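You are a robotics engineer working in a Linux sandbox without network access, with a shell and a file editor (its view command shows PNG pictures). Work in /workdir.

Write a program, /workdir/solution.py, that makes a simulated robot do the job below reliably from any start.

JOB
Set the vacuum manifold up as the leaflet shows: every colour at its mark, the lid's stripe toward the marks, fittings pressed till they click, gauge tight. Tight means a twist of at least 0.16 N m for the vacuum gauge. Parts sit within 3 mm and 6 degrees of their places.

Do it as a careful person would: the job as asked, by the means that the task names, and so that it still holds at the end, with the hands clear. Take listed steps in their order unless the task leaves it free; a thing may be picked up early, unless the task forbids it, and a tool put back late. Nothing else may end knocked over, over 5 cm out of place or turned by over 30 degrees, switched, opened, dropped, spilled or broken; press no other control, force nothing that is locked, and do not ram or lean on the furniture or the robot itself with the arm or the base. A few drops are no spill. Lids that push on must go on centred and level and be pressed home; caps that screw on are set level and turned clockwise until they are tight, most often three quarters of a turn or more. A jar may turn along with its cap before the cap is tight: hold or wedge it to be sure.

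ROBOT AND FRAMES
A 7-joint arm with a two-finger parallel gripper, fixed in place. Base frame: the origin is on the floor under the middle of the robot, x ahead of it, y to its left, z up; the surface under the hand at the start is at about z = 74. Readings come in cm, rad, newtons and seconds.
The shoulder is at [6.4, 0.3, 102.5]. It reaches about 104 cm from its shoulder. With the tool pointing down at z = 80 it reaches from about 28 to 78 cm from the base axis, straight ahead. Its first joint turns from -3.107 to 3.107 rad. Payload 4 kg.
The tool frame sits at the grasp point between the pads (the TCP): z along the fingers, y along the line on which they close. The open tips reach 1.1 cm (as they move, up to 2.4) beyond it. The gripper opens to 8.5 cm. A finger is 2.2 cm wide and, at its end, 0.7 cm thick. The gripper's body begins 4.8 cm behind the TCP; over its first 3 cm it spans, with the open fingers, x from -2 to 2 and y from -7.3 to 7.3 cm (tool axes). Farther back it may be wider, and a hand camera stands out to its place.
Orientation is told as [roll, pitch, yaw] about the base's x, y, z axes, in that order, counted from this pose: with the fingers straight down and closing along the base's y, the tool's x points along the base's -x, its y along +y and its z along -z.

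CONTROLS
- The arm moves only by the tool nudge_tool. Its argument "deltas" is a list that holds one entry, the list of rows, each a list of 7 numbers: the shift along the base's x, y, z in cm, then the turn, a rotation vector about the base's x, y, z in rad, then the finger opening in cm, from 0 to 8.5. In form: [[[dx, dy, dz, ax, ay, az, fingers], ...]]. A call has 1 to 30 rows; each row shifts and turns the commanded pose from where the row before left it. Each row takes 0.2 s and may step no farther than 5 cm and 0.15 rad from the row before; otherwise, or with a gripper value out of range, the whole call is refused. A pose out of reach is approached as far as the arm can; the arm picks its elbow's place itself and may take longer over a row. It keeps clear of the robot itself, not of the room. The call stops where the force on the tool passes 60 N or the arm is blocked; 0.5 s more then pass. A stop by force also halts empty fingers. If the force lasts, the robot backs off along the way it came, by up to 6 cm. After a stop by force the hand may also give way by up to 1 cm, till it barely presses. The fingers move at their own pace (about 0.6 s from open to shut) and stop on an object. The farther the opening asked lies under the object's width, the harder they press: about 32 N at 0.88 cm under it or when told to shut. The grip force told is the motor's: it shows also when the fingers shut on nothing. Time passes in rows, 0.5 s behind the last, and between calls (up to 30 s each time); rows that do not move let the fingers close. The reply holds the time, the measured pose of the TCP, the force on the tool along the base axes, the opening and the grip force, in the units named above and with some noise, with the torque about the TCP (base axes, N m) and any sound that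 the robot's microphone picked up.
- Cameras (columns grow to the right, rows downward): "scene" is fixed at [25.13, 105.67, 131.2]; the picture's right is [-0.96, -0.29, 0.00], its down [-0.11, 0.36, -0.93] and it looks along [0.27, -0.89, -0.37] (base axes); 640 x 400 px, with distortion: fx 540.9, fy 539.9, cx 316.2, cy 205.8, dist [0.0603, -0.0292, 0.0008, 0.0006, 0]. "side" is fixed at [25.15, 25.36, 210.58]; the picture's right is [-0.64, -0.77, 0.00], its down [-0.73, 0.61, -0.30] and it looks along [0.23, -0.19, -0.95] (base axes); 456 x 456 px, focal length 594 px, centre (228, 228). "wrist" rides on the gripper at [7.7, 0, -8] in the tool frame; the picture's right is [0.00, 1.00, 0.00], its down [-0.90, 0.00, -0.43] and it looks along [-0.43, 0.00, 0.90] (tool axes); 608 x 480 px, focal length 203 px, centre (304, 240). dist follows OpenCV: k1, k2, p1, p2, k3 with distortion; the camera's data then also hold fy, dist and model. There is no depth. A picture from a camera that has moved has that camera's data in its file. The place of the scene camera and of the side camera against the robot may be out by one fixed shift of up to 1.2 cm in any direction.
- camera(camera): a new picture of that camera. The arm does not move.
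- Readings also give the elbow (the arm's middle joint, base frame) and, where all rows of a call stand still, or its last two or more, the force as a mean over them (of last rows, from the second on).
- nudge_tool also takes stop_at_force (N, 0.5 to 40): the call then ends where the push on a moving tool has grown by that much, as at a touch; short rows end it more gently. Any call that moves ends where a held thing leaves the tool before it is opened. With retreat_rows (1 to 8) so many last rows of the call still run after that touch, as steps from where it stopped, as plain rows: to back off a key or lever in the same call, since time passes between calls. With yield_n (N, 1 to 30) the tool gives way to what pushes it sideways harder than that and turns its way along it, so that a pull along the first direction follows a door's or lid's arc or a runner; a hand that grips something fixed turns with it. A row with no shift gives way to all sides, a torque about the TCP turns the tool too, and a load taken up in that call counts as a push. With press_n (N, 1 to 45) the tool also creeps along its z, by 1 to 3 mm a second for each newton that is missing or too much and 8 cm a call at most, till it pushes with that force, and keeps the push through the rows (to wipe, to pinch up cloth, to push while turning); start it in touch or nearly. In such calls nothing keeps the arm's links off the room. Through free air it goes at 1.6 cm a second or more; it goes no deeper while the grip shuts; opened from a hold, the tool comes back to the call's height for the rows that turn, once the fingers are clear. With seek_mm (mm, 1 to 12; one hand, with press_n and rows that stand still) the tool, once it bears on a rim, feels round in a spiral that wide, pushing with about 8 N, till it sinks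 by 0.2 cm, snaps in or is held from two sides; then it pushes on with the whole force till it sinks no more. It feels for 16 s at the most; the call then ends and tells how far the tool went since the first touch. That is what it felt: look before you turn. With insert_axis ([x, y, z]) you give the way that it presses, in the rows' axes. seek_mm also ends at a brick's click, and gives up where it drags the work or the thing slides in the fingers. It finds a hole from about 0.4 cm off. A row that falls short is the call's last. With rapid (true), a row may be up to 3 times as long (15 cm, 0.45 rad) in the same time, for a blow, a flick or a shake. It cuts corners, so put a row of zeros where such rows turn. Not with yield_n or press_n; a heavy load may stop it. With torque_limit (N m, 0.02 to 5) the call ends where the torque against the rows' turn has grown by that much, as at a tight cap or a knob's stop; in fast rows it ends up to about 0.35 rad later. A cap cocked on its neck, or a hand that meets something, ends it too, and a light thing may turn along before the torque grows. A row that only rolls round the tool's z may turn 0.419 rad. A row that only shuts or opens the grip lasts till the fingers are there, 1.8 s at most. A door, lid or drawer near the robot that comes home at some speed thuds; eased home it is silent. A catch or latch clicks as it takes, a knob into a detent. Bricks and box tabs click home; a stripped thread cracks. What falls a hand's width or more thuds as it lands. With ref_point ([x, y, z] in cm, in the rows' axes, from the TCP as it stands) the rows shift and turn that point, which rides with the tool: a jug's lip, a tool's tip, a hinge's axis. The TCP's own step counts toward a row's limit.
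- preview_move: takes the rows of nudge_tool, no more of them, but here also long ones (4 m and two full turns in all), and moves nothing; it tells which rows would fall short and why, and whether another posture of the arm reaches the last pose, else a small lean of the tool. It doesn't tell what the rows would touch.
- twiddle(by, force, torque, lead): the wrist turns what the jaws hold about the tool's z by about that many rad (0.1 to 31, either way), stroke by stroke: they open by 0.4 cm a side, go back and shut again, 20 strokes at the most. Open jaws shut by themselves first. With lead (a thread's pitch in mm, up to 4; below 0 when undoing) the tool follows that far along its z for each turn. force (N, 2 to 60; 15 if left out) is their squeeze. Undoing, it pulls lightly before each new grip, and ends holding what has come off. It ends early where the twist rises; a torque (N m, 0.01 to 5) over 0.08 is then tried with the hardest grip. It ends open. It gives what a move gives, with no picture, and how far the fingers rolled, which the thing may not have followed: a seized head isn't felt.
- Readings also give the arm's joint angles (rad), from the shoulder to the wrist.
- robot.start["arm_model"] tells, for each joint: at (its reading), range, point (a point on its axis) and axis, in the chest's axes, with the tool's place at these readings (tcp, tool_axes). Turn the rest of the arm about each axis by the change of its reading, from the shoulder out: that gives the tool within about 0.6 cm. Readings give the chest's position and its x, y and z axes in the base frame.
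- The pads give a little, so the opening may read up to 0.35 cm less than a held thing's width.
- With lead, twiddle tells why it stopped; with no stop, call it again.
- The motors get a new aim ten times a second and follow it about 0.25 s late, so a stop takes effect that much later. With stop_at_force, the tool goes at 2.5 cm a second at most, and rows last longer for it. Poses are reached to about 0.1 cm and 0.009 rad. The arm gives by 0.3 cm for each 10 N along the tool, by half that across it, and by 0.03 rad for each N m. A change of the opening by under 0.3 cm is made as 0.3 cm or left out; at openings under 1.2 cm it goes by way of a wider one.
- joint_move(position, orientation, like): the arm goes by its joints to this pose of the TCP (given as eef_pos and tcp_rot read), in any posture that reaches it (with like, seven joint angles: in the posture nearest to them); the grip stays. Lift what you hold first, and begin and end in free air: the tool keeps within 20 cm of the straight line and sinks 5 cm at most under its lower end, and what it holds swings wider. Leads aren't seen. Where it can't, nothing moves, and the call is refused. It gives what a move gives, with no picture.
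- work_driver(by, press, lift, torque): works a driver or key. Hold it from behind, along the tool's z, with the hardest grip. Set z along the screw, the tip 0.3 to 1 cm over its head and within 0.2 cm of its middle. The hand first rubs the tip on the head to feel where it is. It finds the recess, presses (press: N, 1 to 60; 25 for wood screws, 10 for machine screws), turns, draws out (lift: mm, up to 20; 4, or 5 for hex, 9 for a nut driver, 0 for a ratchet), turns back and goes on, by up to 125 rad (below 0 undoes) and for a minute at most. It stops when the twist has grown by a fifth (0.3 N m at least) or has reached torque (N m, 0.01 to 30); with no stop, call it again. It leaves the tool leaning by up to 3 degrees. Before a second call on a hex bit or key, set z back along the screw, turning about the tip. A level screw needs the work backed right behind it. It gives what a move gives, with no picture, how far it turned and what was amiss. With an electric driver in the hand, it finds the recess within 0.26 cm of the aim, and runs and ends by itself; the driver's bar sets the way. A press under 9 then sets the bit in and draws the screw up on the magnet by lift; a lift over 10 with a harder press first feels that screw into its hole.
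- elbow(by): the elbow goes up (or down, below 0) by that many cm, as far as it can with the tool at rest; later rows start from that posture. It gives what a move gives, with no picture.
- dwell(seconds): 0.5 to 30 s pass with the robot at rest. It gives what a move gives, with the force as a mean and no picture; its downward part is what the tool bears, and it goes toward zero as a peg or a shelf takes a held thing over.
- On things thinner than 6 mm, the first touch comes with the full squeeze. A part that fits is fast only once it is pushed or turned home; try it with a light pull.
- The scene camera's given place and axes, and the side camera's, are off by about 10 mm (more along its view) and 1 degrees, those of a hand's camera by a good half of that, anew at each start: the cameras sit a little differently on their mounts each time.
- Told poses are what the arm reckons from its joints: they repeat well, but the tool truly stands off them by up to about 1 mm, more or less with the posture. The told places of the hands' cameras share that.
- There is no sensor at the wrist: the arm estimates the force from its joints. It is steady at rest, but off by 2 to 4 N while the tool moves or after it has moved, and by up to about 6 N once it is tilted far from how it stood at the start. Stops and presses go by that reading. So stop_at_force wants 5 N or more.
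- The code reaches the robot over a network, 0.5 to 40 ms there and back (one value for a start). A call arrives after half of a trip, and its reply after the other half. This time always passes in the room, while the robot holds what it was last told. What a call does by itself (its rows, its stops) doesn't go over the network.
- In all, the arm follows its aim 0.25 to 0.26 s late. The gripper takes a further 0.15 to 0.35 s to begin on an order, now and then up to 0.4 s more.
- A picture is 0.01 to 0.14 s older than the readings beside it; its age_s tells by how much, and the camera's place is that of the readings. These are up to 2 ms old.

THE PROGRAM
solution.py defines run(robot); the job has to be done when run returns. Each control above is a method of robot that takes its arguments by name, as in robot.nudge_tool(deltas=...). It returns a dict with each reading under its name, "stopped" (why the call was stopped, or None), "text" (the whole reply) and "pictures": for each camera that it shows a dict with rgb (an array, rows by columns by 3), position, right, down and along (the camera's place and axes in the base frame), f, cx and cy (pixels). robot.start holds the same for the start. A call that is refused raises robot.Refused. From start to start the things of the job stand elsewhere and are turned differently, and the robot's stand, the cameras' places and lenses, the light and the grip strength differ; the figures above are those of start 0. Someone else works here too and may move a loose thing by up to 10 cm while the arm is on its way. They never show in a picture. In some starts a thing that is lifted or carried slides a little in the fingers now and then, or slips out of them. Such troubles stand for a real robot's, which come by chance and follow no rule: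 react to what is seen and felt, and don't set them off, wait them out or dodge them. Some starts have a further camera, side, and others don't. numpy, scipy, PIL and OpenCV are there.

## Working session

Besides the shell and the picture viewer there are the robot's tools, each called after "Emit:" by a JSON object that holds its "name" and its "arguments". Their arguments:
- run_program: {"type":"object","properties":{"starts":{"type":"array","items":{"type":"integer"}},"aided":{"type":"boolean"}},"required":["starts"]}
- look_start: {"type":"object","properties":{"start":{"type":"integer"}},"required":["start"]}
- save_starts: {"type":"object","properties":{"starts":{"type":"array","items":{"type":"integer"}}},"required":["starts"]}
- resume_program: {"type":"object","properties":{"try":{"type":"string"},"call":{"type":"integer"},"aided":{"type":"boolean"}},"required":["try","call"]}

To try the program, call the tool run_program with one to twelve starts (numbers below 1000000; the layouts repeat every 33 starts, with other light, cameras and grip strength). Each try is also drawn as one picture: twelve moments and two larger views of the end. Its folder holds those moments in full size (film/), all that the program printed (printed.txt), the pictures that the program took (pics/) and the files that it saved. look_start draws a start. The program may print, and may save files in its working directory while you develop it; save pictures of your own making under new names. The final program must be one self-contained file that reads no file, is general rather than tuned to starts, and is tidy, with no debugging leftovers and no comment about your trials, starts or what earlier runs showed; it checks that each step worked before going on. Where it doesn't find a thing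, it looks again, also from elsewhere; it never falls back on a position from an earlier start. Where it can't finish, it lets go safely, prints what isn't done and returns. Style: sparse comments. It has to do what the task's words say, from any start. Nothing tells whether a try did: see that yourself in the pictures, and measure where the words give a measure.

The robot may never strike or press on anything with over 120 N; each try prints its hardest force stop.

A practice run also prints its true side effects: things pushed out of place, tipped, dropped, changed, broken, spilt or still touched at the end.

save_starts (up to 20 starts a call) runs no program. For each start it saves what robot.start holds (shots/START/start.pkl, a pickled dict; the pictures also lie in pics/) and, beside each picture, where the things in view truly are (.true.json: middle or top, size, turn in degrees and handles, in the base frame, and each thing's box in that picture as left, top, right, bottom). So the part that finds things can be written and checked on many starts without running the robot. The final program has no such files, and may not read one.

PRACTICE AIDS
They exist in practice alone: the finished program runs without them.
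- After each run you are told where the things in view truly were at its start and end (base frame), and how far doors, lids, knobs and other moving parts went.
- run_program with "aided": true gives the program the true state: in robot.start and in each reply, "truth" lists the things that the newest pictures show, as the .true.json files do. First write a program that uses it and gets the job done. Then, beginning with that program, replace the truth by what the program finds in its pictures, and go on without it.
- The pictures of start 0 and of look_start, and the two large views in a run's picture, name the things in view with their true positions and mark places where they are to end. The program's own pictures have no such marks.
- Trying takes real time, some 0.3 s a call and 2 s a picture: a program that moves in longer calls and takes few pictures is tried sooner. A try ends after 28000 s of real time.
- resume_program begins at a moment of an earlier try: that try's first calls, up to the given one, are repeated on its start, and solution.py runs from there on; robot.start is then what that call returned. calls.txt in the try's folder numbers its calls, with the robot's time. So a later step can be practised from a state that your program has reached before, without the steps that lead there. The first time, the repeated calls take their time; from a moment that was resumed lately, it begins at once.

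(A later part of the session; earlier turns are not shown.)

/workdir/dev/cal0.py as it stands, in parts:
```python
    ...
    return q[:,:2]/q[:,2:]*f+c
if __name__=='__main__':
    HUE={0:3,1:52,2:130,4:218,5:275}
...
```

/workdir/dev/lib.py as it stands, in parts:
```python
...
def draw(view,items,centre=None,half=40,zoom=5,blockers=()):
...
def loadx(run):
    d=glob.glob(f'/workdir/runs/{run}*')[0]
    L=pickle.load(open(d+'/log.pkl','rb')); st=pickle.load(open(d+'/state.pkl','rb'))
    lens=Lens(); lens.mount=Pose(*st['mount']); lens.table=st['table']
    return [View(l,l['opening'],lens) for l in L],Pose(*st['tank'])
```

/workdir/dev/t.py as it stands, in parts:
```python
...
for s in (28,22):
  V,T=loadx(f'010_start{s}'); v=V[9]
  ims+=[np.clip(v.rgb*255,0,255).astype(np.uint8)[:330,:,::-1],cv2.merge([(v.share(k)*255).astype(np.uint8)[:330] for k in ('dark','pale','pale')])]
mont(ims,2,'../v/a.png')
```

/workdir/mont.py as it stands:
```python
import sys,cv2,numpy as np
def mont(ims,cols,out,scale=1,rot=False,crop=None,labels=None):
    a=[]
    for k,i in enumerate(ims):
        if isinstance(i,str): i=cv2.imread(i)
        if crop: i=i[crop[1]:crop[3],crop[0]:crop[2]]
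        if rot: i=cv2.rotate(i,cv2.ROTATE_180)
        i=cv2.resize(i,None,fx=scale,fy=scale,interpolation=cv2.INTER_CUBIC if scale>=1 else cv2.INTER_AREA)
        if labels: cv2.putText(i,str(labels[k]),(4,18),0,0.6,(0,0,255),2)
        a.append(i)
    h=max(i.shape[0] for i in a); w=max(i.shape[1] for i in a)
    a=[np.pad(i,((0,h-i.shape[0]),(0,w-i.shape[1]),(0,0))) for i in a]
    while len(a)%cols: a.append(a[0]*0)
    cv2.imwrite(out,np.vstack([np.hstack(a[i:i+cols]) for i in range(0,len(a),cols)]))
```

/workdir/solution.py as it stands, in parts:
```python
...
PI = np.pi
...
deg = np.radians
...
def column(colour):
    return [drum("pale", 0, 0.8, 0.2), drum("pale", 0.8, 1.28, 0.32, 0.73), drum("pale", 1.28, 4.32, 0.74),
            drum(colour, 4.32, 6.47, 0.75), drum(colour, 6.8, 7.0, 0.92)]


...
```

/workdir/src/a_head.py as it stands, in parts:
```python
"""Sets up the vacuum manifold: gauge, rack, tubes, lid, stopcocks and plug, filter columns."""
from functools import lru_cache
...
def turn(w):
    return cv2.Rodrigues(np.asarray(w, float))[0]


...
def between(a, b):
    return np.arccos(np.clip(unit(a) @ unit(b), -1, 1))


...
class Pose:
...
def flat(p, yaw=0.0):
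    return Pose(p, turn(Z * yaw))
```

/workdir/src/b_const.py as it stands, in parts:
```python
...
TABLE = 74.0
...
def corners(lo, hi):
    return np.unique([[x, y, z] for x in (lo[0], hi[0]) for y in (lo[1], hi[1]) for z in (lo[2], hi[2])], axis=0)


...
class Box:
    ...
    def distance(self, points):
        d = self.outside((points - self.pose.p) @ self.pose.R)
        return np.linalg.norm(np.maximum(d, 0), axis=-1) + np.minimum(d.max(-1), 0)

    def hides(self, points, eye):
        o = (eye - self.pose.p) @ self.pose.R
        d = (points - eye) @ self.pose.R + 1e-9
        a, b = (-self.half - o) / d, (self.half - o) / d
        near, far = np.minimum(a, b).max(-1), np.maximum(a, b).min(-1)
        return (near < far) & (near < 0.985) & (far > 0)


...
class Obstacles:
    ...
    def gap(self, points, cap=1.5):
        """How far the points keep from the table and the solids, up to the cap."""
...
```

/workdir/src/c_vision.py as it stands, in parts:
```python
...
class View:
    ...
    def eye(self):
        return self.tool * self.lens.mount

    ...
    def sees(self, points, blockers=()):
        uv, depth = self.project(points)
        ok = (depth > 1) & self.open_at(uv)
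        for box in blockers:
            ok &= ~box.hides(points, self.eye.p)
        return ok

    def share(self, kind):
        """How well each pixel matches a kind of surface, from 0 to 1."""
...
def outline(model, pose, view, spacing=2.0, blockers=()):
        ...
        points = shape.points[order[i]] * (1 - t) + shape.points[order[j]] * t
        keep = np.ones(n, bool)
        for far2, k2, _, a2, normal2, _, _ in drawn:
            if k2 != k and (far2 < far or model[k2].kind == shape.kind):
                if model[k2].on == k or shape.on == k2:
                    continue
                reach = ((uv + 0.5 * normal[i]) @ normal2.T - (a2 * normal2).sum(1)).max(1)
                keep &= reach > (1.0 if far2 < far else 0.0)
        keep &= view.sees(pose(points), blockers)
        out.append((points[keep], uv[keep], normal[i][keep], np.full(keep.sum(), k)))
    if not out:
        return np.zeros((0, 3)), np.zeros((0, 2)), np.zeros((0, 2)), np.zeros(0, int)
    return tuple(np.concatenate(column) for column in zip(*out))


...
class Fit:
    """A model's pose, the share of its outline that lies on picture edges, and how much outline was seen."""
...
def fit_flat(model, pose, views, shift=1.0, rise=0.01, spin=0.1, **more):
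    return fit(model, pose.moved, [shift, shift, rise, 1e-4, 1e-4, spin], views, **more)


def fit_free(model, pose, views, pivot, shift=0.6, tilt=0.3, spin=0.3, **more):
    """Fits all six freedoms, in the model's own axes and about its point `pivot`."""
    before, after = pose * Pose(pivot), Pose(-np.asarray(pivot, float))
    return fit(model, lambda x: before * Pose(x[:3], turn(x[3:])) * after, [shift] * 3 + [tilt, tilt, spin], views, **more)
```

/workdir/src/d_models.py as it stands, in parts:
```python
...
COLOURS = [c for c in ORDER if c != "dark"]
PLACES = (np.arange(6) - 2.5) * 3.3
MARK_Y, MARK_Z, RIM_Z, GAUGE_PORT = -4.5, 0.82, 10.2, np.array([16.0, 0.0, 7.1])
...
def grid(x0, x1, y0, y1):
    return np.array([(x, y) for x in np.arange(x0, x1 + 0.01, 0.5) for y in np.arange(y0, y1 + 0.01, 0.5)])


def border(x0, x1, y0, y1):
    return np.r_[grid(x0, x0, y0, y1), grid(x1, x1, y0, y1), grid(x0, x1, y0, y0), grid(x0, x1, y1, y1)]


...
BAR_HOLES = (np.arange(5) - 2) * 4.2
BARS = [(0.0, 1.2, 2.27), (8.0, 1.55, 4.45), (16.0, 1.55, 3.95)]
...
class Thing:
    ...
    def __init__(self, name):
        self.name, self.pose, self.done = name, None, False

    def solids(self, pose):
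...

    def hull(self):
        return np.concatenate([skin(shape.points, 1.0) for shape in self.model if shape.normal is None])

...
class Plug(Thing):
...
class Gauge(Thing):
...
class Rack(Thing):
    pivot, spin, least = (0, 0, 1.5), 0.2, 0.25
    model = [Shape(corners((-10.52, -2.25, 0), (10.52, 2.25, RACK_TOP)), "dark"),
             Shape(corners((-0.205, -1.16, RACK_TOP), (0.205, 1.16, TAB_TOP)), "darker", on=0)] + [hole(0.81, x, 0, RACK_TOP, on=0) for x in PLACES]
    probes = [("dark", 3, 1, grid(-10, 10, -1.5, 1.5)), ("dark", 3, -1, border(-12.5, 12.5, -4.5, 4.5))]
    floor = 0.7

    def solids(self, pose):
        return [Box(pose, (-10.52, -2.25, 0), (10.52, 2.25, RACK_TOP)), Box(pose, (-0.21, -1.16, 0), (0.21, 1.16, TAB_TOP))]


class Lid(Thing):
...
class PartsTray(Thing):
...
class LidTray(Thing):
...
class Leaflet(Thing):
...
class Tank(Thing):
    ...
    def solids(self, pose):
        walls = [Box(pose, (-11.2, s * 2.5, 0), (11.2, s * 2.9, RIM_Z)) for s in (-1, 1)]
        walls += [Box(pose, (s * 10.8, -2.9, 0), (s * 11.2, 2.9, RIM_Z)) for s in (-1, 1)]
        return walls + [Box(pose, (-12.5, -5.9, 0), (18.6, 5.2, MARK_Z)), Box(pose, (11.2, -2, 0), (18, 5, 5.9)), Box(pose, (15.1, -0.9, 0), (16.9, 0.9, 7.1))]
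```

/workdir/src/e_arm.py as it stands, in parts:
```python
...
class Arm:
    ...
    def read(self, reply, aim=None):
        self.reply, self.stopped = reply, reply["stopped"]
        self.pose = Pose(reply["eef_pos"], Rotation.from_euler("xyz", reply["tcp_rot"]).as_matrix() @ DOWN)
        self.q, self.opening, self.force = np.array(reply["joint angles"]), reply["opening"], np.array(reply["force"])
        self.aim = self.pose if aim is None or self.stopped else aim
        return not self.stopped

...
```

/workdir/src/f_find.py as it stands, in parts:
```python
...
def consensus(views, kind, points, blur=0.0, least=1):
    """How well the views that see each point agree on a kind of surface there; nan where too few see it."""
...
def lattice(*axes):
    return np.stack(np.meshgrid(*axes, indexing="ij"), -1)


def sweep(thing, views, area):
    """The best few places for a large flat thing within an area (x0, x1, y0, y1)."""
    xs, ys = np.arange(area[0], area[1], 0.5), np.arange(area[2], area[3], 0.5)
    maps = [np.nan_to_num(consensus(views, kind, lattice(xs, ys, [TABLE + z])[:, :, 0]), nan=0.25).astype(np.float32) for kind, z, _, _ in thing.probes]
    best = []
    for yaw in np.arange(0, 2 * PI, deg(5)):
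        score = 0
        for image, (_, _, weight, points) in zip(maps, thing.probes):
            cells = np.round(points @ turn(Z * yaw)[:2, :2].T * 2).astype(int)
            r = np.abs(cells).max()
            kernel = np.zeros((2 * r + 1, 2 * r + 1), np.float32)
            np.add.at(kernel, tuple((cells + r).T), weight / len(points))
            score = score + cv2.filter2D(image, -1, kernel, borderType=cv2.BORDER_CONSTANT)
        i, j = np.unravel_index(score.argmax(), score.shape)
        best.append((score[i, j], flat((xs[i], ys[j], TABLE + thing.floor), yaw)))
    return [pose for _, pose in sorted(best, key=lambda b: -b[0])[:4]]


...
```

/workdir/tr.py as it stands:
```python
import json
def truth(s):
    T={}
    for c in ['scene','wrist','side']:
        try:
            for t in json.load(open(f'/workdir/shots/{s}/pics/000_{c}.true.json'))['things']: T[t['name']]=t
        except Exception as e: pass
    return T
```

View /workdir/v/a.png

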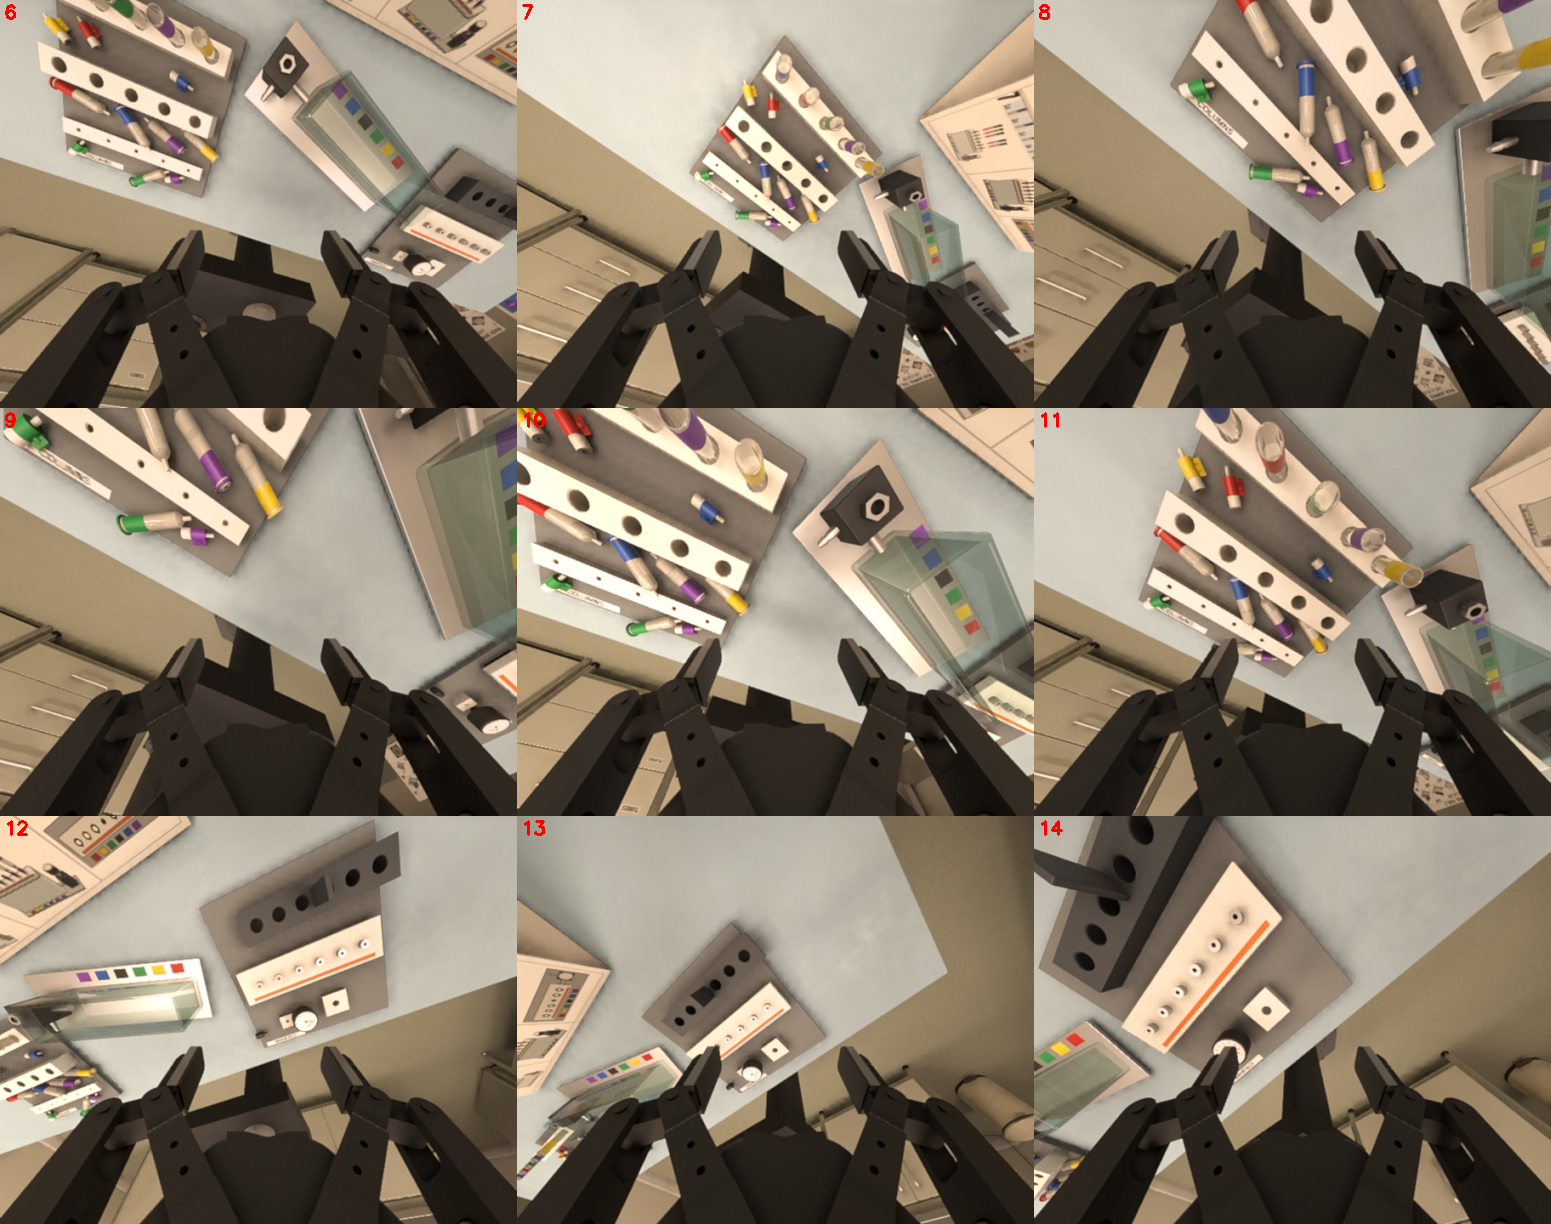

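```bash
cd /workdir; python3 - <<'E'
import re
s=open('src/f_find.py').read()
i=s.index('def sweep(')
s=s[:i]+'''class Ground:
    """The table top as the views show it: how far it extends, and where it is bare."""

    def __init__(self, views):
        cells = lattice(np.arange(20.0, 112), np.arange(-90.0, 85), [TABLE])[:, :, 0]
        bare = (np.nan_to_num(consensus(views, "table", cells)) > 0.55).astype(np.uint8)
        _, labels, stats, _ = cv2.connectedComponentsWithStats(cv2.morphologyEx(bare, cv2.MORPH_OPEN, np.ones((3, 3), np.uint8)))
        self.bare = cells[(labels > 0) & (stats[labels, 4] > 0.1 * stats[1:, 4].max())]
        self.edges = ConvexHull(self.bare[:, :2]).equations

    def margin(self, points):
        return -(points[..., :2] @ self.edges[:, :2].T + self.edges[:, 2]).max(-1)


def sweep(thing, views, area, ground):
    """The best few places for a large flat thing within an area (x0, x1, y0, y1)."""
    cells = lattice(np.arange(area[0] - 14, area[1] + 14, 0.5), np.arange(area[2] - 14, area[3] + 14, 0.5), [TABLE])[:, :, 0]
    on_table = ground.margin(cells) > -1.5
    maps = [np.where(on_table, np.nan_to_num(consensus(views, kind, cells + z * Z), nan=0.25), kind == "table").astype(np.float32) for kind, z, _, _ in thing.probes]
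    best = []
    for yaw in np.arange(0, 2 * PI, deg(5)):
        score = 0
        for image, (_, _, weight, points) in zip(maps, thing.probes):
            offsets = np.round(points @ turn(Z * yaw)[:2, :2].T * 2).astype(int)
            r = np.abs(offsets).max()
            kernel = np.zeros((2 * r + 1, 2 * r + 1), np.float32)
            np.add.at(kernel, tuple((offsets + r).T), weight / len(points))
            score = score + cv2.filter2D(image, -1, kernel, borderType=cv2.BORDER_CONSTANT)
        score = np.where(on_table, score, -9)
        at = np.unravel_index(score.argmax(), score.shape)
        best.append((score[at], flat(cells[at] + thing.floor * Z, yaw)))
    return [pose for _, pose in sorted(best, key=lambda b: -b[0])[:6]]


def seeds(views, kind, area, ground, taken, blur, count):
    """Points in space where the views agree on a patch of one kind of surface."""
    step = 0.55 if area[3] - area[2] > 45 else 0.35
    points = lattice(np.arange(area[0], area[1], step), np.arange(area[2], area[3], step), TABLE + np.arange(0.6, 9.5 if step > 0.5 else 21, step))
    score = np.nan_to_num(consensus(views, kind, points, blur, least=2))
    if kind == "dark":
        score -= np.nan_to_num(consensus(views, kind, points, 3 * blur, least=2)) * 0.7
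    peaks = np.nonzero((score == maximum_filter(score, int(1.3 / step) * 2 + 1)) & (score > 0.15))
    points, score = points[peaks], score[peaks]
    keep = ground.margin(points) > -1.5
    for solid in taken:
        keep &= solid.distance(points) > 0.15
    out = []
    for point in points[keep][np.argsort(-score[keep])]:
        if len(out) < count and all(np.linalg.norm(point - other) > 1.3 for other in out):
            out.append(point)
    return out


def best_views(views, point, blockers=(), count=3):
    """The nearest views that see a point."""
    views = sorted((v for v in views if v.sees(point[None], blockers)[0]), key=lambda v: np.linalg.norm(v.eye.p - point))
    return views[:count]


def in_the_way(blockers, views, point, radius):
    around = point + np.r_[corners([-radius] * 3, [radius] * 3) * 0.7, np.eye(3) * radius, -np.eye(3) * radius, [(0, 0, 0)]]
    return [box for box in blockers if any(box.hides(around, view.eye.p).any() for view in views) or box.distance(point) < radius]


def refine(thing, pose, views, blockers=(), reaches=(4, 3, 2, 1.5), **more):
    if isinstance(thing, (PartsTray, LidTray, Tank)):
        return fit_flat(thing.model, pose, views, reaches=reaches, blockers=blockers)
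    return fit_free(thing.model, pose, views, thing.pivot, spin=thing.spin, reaches=reaches, blockers=blockers, **more)


def merit(result):
    return result.score * min(1, result.count / 50) if result.pose.p[2] > TABLE - 1 else 0


def fit_at(thing, seed, key, views, blockers):
    """The best fit of a small thing that has its point `key` at the seed."""
    views = best_views(views, seed + 0.4 * Z, blockers)
    if len(views) < 2:
        return Fit(Pose(), 0, 0)
    blockers = in_the_way(blockers, views, seed, thing.length * 0.7)
    marks = [(s.kind, p) for s in thing.model if s.kind not in ("any", "lighter", "darker")
             for p in (s.centre, (s.centre + s.points[-20:].mean(0)) / 2, (s.centre + s.points[:20].mean(0)) / 2)]
    turning = thing.spin > 0.1
    rotations = np.array([turn(Z * yaw) @ R for R in thing.rests for yaw in np.arange(0, 2 * PI, PI / 12) if abs(R[2, 2]) < 0.99 or yaw < 0.1 or turning])
    score = sum(np.nan_to_num(consensus(views, kind, seed + rotations @ (p - key)), nan=0.3) for kind, p in marks)
    score = score - 10 * (seed[2] - (rotations @ key)[:, 2] < TABLE - 0.8)
    chosen = []
    for R in rotations[np.argsort(-score)]:
        if len(chosen) < 10 and all(between(R[:, 2], other[:, 2]) > 0.45 or turning and R[:, 0] @ other[:, 0] < 0 for other in chosen):
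            chosen.append(R)
    rough = [refine(thing, Pose(seed - R @ key, R), views[:2], blockers, (4, 3), spacing=3) for R in chosen]
    return max((refine(thing, f.pose, views, blockers, (3, 2, 1.5)) for f in sorted(rough, key=merit)[-3:]), key=merit)


class Scene:
    """All the things of the job and where they were last seen."""

    def __init__(self):
        self.tank, self.leaflet, self.parts_tray, self.lid_tray = Tank("tank"), Leaflet("leaflet"), PartsTray("parts tray"), LidTray("lid tray")
        self.gauge, self.rack, self.lid, self.plug = Gauge("gauge"), Rack("rack"), Lid("lid"), Plug("plug")
        self.tubes, self.stopcocks, self.columns = ([kind(c) for c in COLOURS] for kind in (Tube, Stopcock, Column))
        self.things = [self.tank, self.leaflet, self.parts_tray, self.lid_tray, self.lid, self.rack, self.gauge, *self.tubes, *self.columns, *self.stopcocks, self.plug]
        self.ground = None

    def solids(self, *without):
        return [solid for t in self.things if t.pose and t not in without for solid in t.solids(t.pose)]

    def blockers(self, *without):
        return [solid for t in self.things if t.pose and t not in without for solid in t.opaque(t.pose)]

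    def obstacles(self, *without):
        return Obstacles(self.solids(*without))

    def refit(self, thing, views, **more):
        blockers = in_the_way(self.blockers(thing), views, thing.centre, thing.length * 0.7) if thing.keys else self.blockers(thing)
        return refine(thing, thing.pose, views, blockers, **more)

    def search(self, things, views, area):
        """Looks for things within an area (x0, x1, y0, y1). Sets the poses of those it finds, and gives the others."""
        missing = list(things)

        def take(thing, result):
            if thing in missing and merit(result) > thing.least and (not thing.keys or Obstacles(
                    [s for t in self.things if t.pose and t.keys and t not in missing for s in t.solids(t.pose)]).gap(result.pose([thing.keys[0][1]])) > 0):
                thing.pose, thing.merit = result.pose, merit(result)
                missing.remove(thing)

        for thing in [t for t in things if not t.keys]:
            poses = sweep(thing, views, area, self.ground)
            fits = [refine(thing, pose, best_views(views, pose.p, count=4), reaches=(8, 6, 4, 3, 2)) for pose in poses] if thing.model else [Fit(poses[0], 1, 100)]
            take(thing, max(fits, key=merit))
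        if self.parts_tray.pose:
            fits = [(tube, refine(tube, pose, best_views(views, pose(tube.pivot), count=5), self.blockers(*missing), shift=0.2, tilt=0.03))
                    for tube in missing if tube in self.tubes for pose in (self.parts_tray.pose * Pose((BARS[2][0], y, 1.4)) for y in BAR_HOLES)
                    if consensus(best_views(views, pose(tube.pivot), count=5), tube.colour, pose([(0, 0, 6.2)]))[0] > 0.2]
            for tube, result in sorted(fits, key=lambda f: -merit(f[1])):
                take(tube, result)
        for kind, key_of in self.keyed(missing):
            wanted = [t for t in key_of if t in missing]
            taken = self.solids(*missing) + [Box(self.tank.pose, (-10, -5.4, 0), (10, -3.6, 1.3))]
            blockers = self.blockers(*missing)
            spots = seeds(views, kind, area, self.ground, taken, 0.6 * min(t.radius for t in wanted), 3 + 2 * len(wanted)) if wanted else []
            fits = [(t, fit_at(t, seed, key_of[t], views, blockers)) for seed in spots for t in wanted]
            for thing, result in sorted(fits, key=lambda f: -merit(f[1])):
                take(thing, result)
        return missing

    def keyed(self, things):
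        """The small things in groups that share a kind of surface to look for."""
        groups = {}
        for thing in things:
            for kind, key in thing.keys:
                groups.setdefault((kind, thing is self.gauge), {})[thing] = key
        return [(kind, group) for (kind, _), group in groups.items()]
'''
open('src/f_find.py','w').write(s)

s=open('src/d_models.py').read()
s=s.replace('''        self.name, self.pose, self.done = name, None, False
''','''        self.name, self.pose, self.merit, self.done = name, None, 0.0, False
''')
s=s.replace('''    def hull(self):
        return np.concatenate([skin''','''    def opaque(self, pose):
        return self.solids(pose)

    def hull(self):
        return np.concatenate([skin''')
s=s.replace('''probes = [("dark", 3, 1, grid(-10, 10, -1.5, 1.5)), ("dark", 3, -1, border(-12.5, 12.5, -4.5, 4.5))]''',
'''probes = [("dark", 3.3, 0.5, grid(-10, 10, -1.5, 1.5)), ("dark", 3.3, 0.7, np.c_[PLACES, np.zeros(6)]), ("dark", 3.3, -1, border(-12.5, 12.5, -4.5, 4.5)),
              ("pale", 3.3, -1, grid(-10, 10, -1.5, 1.5)), ("table", 3.3, -1, grid(-10, 10, -1.5, 1.5))]''')
s=s.replace('''        return walls + [Box(pose, (-12.5, -5.9, 0), (18.6, 5.2, MARK_Z)), Box(pose, (11.2, -2, 0), (18, 5, 5.9)), Box(pose, (15.1, -0.9, 0), (16.9, 0.9, 7.1))]
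''','''        return walls + self.opaque(pose) + [Box(pose, (-12.5, -5.9, 0), (18.6, 5.2, MARK_Z)), Box(pose, (11.2, -2, 0), (18, 5, 5.9))]

    def opaque(self, pose):
        return [Box(pose, (14, -2, 0), (18, 2, 5.9)), Box(pose, (15.1, -0.9, 0), (16.9, 0.9, 7.1))]
''')
open('src/d_models.py','w').write(s)

s=open('src/c_vision.py').read()
s=s.replace('''        keep &= view.sees(pose(points), blockers)
        out.append''','''        out.append''')
s=s.replace('''    return tuple(np.concatenate(column) for column in zip(*out))
''','''    out = [np.concatenate(column) for column in zip(*out)]
    keep = view.sees(pose(out[0]), blockers)
    return tuple(column[keep] for column in out)
''')
open('src/c_vision.py','w').write(s)
E
cat > dev/tf.py <<'E'
from lib import *
from tr import truth
import time
NAMES={'rack':'collection rack','lid':'manifold lid','plug':'blanking plug'}
def terr(th,tr):
    n=NAMES.get(th.name,th.name.replace(' tube',' collection tube').replace(' column',' filter column'))
    if n not in tr or th.pose is None: return None
    c=th.pose({Rack:(0,0,3.93),Lid:(0,0,1.33),Stopcock:(.29,0,1.6)}.get(type(th),(0,0,th.length/2))); return np.linalg.norm(c-tr[n]['centre'])
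def short(th): return th.name.split()[0][:3]+(th.name.split()[-1][:3].title() if ' ' in th.name else '')
def report(sc,s):
    tr=truth(s%33); line=[]
    for th in sc.things[2:]:
        e=terr(th,tr)
        if th.pose is None: line.append(short(th)+' NONE')
        elif e is not None and e>.3: line.append('%s %.2f e%.2f!'%(short(th),th.merit,e))
        elif th.merit<.45: line.append('%s %.2f'%(short(th),th.merit))
    return ' | '.join(line)
def scene(s,close=False):
    V,T=loadx(f'010_start{s}')
    W=[v for v in V[:1]+V[-10:] if close or v.eye.p[2]>102]
    area=(T.p[0]-30,T.p[0]+28,-66,56); t0=time.time()
    sc=Scene(); sc.tank.pose=T; sc.ground=Ground(W); sc.search(sc.things[1:],W,area)
    print(s,'%.0fs'%(time.time()-t0),report(sc,s))
    return V,sc
if __name__=='__main__':
    ims=[]
    for s in sys.argv[2:]:
        V,sc=scene(int(s),sys.argv[1]=='c'); items=[(o.model,o.pose) for o in sc.things if o.model and o.pose]
        ims+=[draw(V[-9],items,sc.parts_tray.pose([6,0,1]),(128,110),3),draw(V[-3],items,sc.lid_tray.pose([0,0,1]),(192,165),2)]
    mont(ims[:4],2,'../v/a.png')
E
cd dev; export OMP_NUM_THREADS=1 OPENBLAS_NUM_THREADS=1; (python3 tf.py c 22 25 0 > /tmp/o1 &  python3 tf.py c 31 28 12; wait); cat /tmp/o1
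```

```text
31 17s gau NONE | greTub NONE | purTub 0.28 e26.13! | yelCol NONE | purCol NONE | plu 0.52 e0.44!
28 15s rac 0.44 | gau NONE | redTub 0.38 | greTub 0.35 | bluTub 0.34 e2.14! | purTub 0.34 e11.99! | purCol NONE | yelSto NONE | plu 0.55 e29.36!
12 15s gau NONE | yelTub 0.44 | greTub 0.33 e23.53! | bluTub 0.44 | purTub NONE | greCol NONE | bluCol NONE | purCol 0.35 | yelSto 0.35 | greSto 0.44 | purSto 0.38 | plu 0.59 e1.05!
22 16s lidTra 0.44 | rac 0.43 e0.39! | gau NONE | redTub 0.40 | greTub NONE | bluTub 0.35 | purTub NONE | redCol 0.35 e0.30! | greCol NONE | bluCol 0.39 | purCol 0.43 | greSto 0.36 e0.32! | purSto 0.44 | plu NONE
25 15s gau NONE | bluTub 0.44 | purTub 0.37 e26.57! | redCol NONE | yelCol 0.36 e0.36! | greCol NONE | bluCol NONE | purCol NONE | redSto 0.42 e15.35! | purSto 0.41
0 15s greTub 0.33 e0.57! | greCol 0.48 e0.34! | yelSto 0.41 | plu 0.49 e33.34!
```

View /workdir/v/a.png

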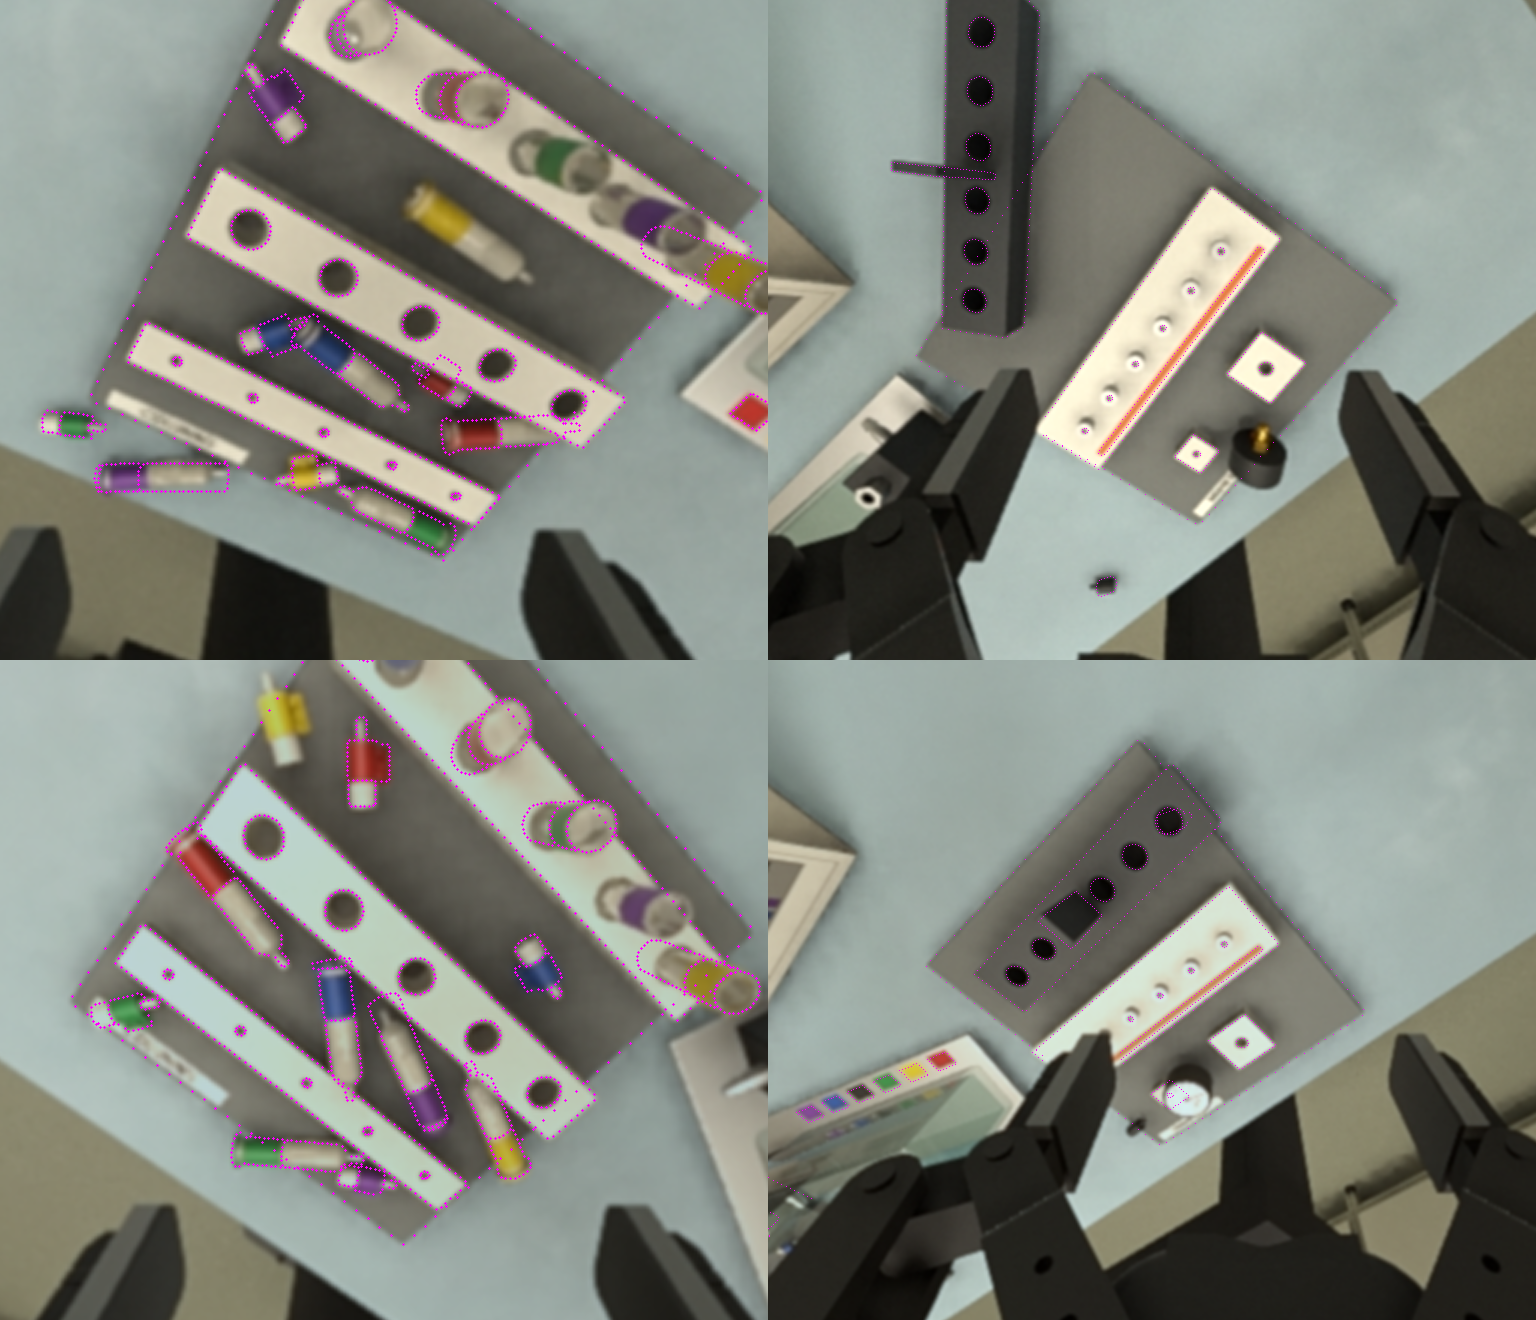

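```bash
cd /workdir/dev; cat > t.py <<'E'
from tf import *
s=int(sys.argv[1]); V,T=loadx(f'010_start{s}'); W=V[:1]+V[-10:]; tr=truth(s)
area=(T.p[0]-30,T.p[0]+28,-66,56)
sc=Scene(); sc.tank.pose=T; sc.ground=Ground(W); sc.search(sc.things[1:6],W,area)
for k,c in enumerate(COLOURS):
    print(c,[(n.split()[1],tr[n]['centre']) for n in tr if n.startswith(c)])
    for seed in seeds(W,c,area,sc.ground,sc.solids()+[Box(T,(-10,-5.4,0),(10,-3.6,1.3))],0.4,6):
        print('   ',seed.round(1),len(best_views(W,seed+.4*Z,sc.blockers())),' '.join('%.2f/%d'%(f.score,f.count) for t in (sc.tubes[k],sc.columns[k],sc.stopcocks[k]) for f in [fit_at(t,seed,np.array(t.keys[0][1]),W,sc.blockers())]))
ims=[]
for v in (V[-8],V[-6]):
    a=draw(v,[],sc.parts_tray.pose([6,0,1]),(190,150),2)
    w=View.__new__(View); w.__dict__=dict(v.__dict__)
    m=sum(v.share(c)[...,None]*np.array(col) for c,col in zip(COLOURS+['pale','dark'],[(1,0,0),(1,1,0),(0,1,0),(0,0,1),(1,0,1),(.8,.8,.8),(0,.4,.4)])); w.rgb=m.astype(np.float32)
    ims+=[a,draw(w,[],sc.parts_tray.pose([6,0,1]),(190,150),2)]
mont(ims,2,'../v/a.png')
E
python3 t.py 25
```

```text
red [('collection', [66.7, 34.7, 79.2]), ('stopcock', [67.2, 44.2, 74.5]), ('filter', [55.3, 36.6, 75.9])]
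    [54.4 34.6 76.2] 3 0.45/353 0.59/361 0.29/234
    [66.5 34.1 81.2] 3 0.15/228 0.18/412 0.13/255
    [66.5 42.3 82.3] 2 0.08/324 0.09/231 0.15/175
    [67.  42.9 80.1] 2 0.10/210 0.12/297 0.18/165
    [75.3  4.4 82.8] 2 0.14/234 0.13/177 0.13/136
    [ 70.3 -14.3  83.4] 3 0.13/261 0.13/234 0.19/162
yellow [('collection', [66.7, 22.1, 79.2]), ('stopcock', [46.5, 27.4, 75.6]), ('filter', [60.7, 41.9, 75.9])]
    [66.5 22.  80.6] 3 0.16/221 0.15/392 0.17/241
    [46.1 27.5 75.7] 3 0.25/190 0.23/192 0.71/153
    [59.3 44.  76.2] 3 0.22/299 0.36/250 0.29/137
    [61.  41.8 83.4] 2 0.08/366 0.09/331 0.13/208
    [60.4 42.3 81.8] 2 0.11/329 0.13/302 0.10/182
    [74.7  3.8 83.4] 2 0.12/180 0.12/216 0.17/121
green [('collection', [66.7, 30.5, 79.2]), ('stopcock', [53.0, 31.9, 75.7]), ('filter', [61.6, 25.9, 75.9])]
    [61.5 24.2 76.2] 3 0.30/286 0.26/289 0.31/186
    [53.3 31.9 75.7] 3 0.24/223 0.20/381 0.70/205
    [66.5 29.7 82.3] 3 0.28/346 0.23/316 0.15/337
    [ 70.3 -14.9  82.3] 3 0.15/246 0.11/245 0.12/157
    [ 70.3 -16.5  83.4] 3 0.12/326 0.12/253 0.15/152
    [58.8 26.9 83.4] 3 0.09/518 0.08/559 0.11/317
blue [('collection', [66.7, 38.9, 79.2]), ('stopcock', [54.7, 23.6, 75.6])]
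    [61.5 33.  76.2] 3 0.32/353 0.28/193 0.36/201
    [66.5 38.5 81.8] 3 0.19/283 0.12/456 0.19/281
    [54.4 24.2 75.7] 3 0.29/195 0.25/176 0.69/173
    [68.7 47.8 74.6] 2 0.16/126 0.16/119 0.14/99
    [68.1 45.6 76.8] 2 0.16/137 0.16/136 0.20/100
    [62.1 34.1 82.8] 3 0.12/398 0.10/392 0.15/237
purple [('collection', [66.7, 26.3, 79.2])]
    [42.3 41.2 75.2] 3 0.37/253 0.29/227 0.33/191
    [45.  33.5 75.2] 3 0.18/336 0.17/319 0.41/136
    [66.5 26.4 80.6] 3 0.15/238 0.12/447 0.13/255
    [70.3 11.5 78.4] 3 0.09/337 0.13/368 0.13/193
    [69.2 12.6 83.4] 3 0.10/447 0.13/361 0.14/275
    [69.2 14.8 82.3] 3 0.09/439 0.08/461 0.10/287
```

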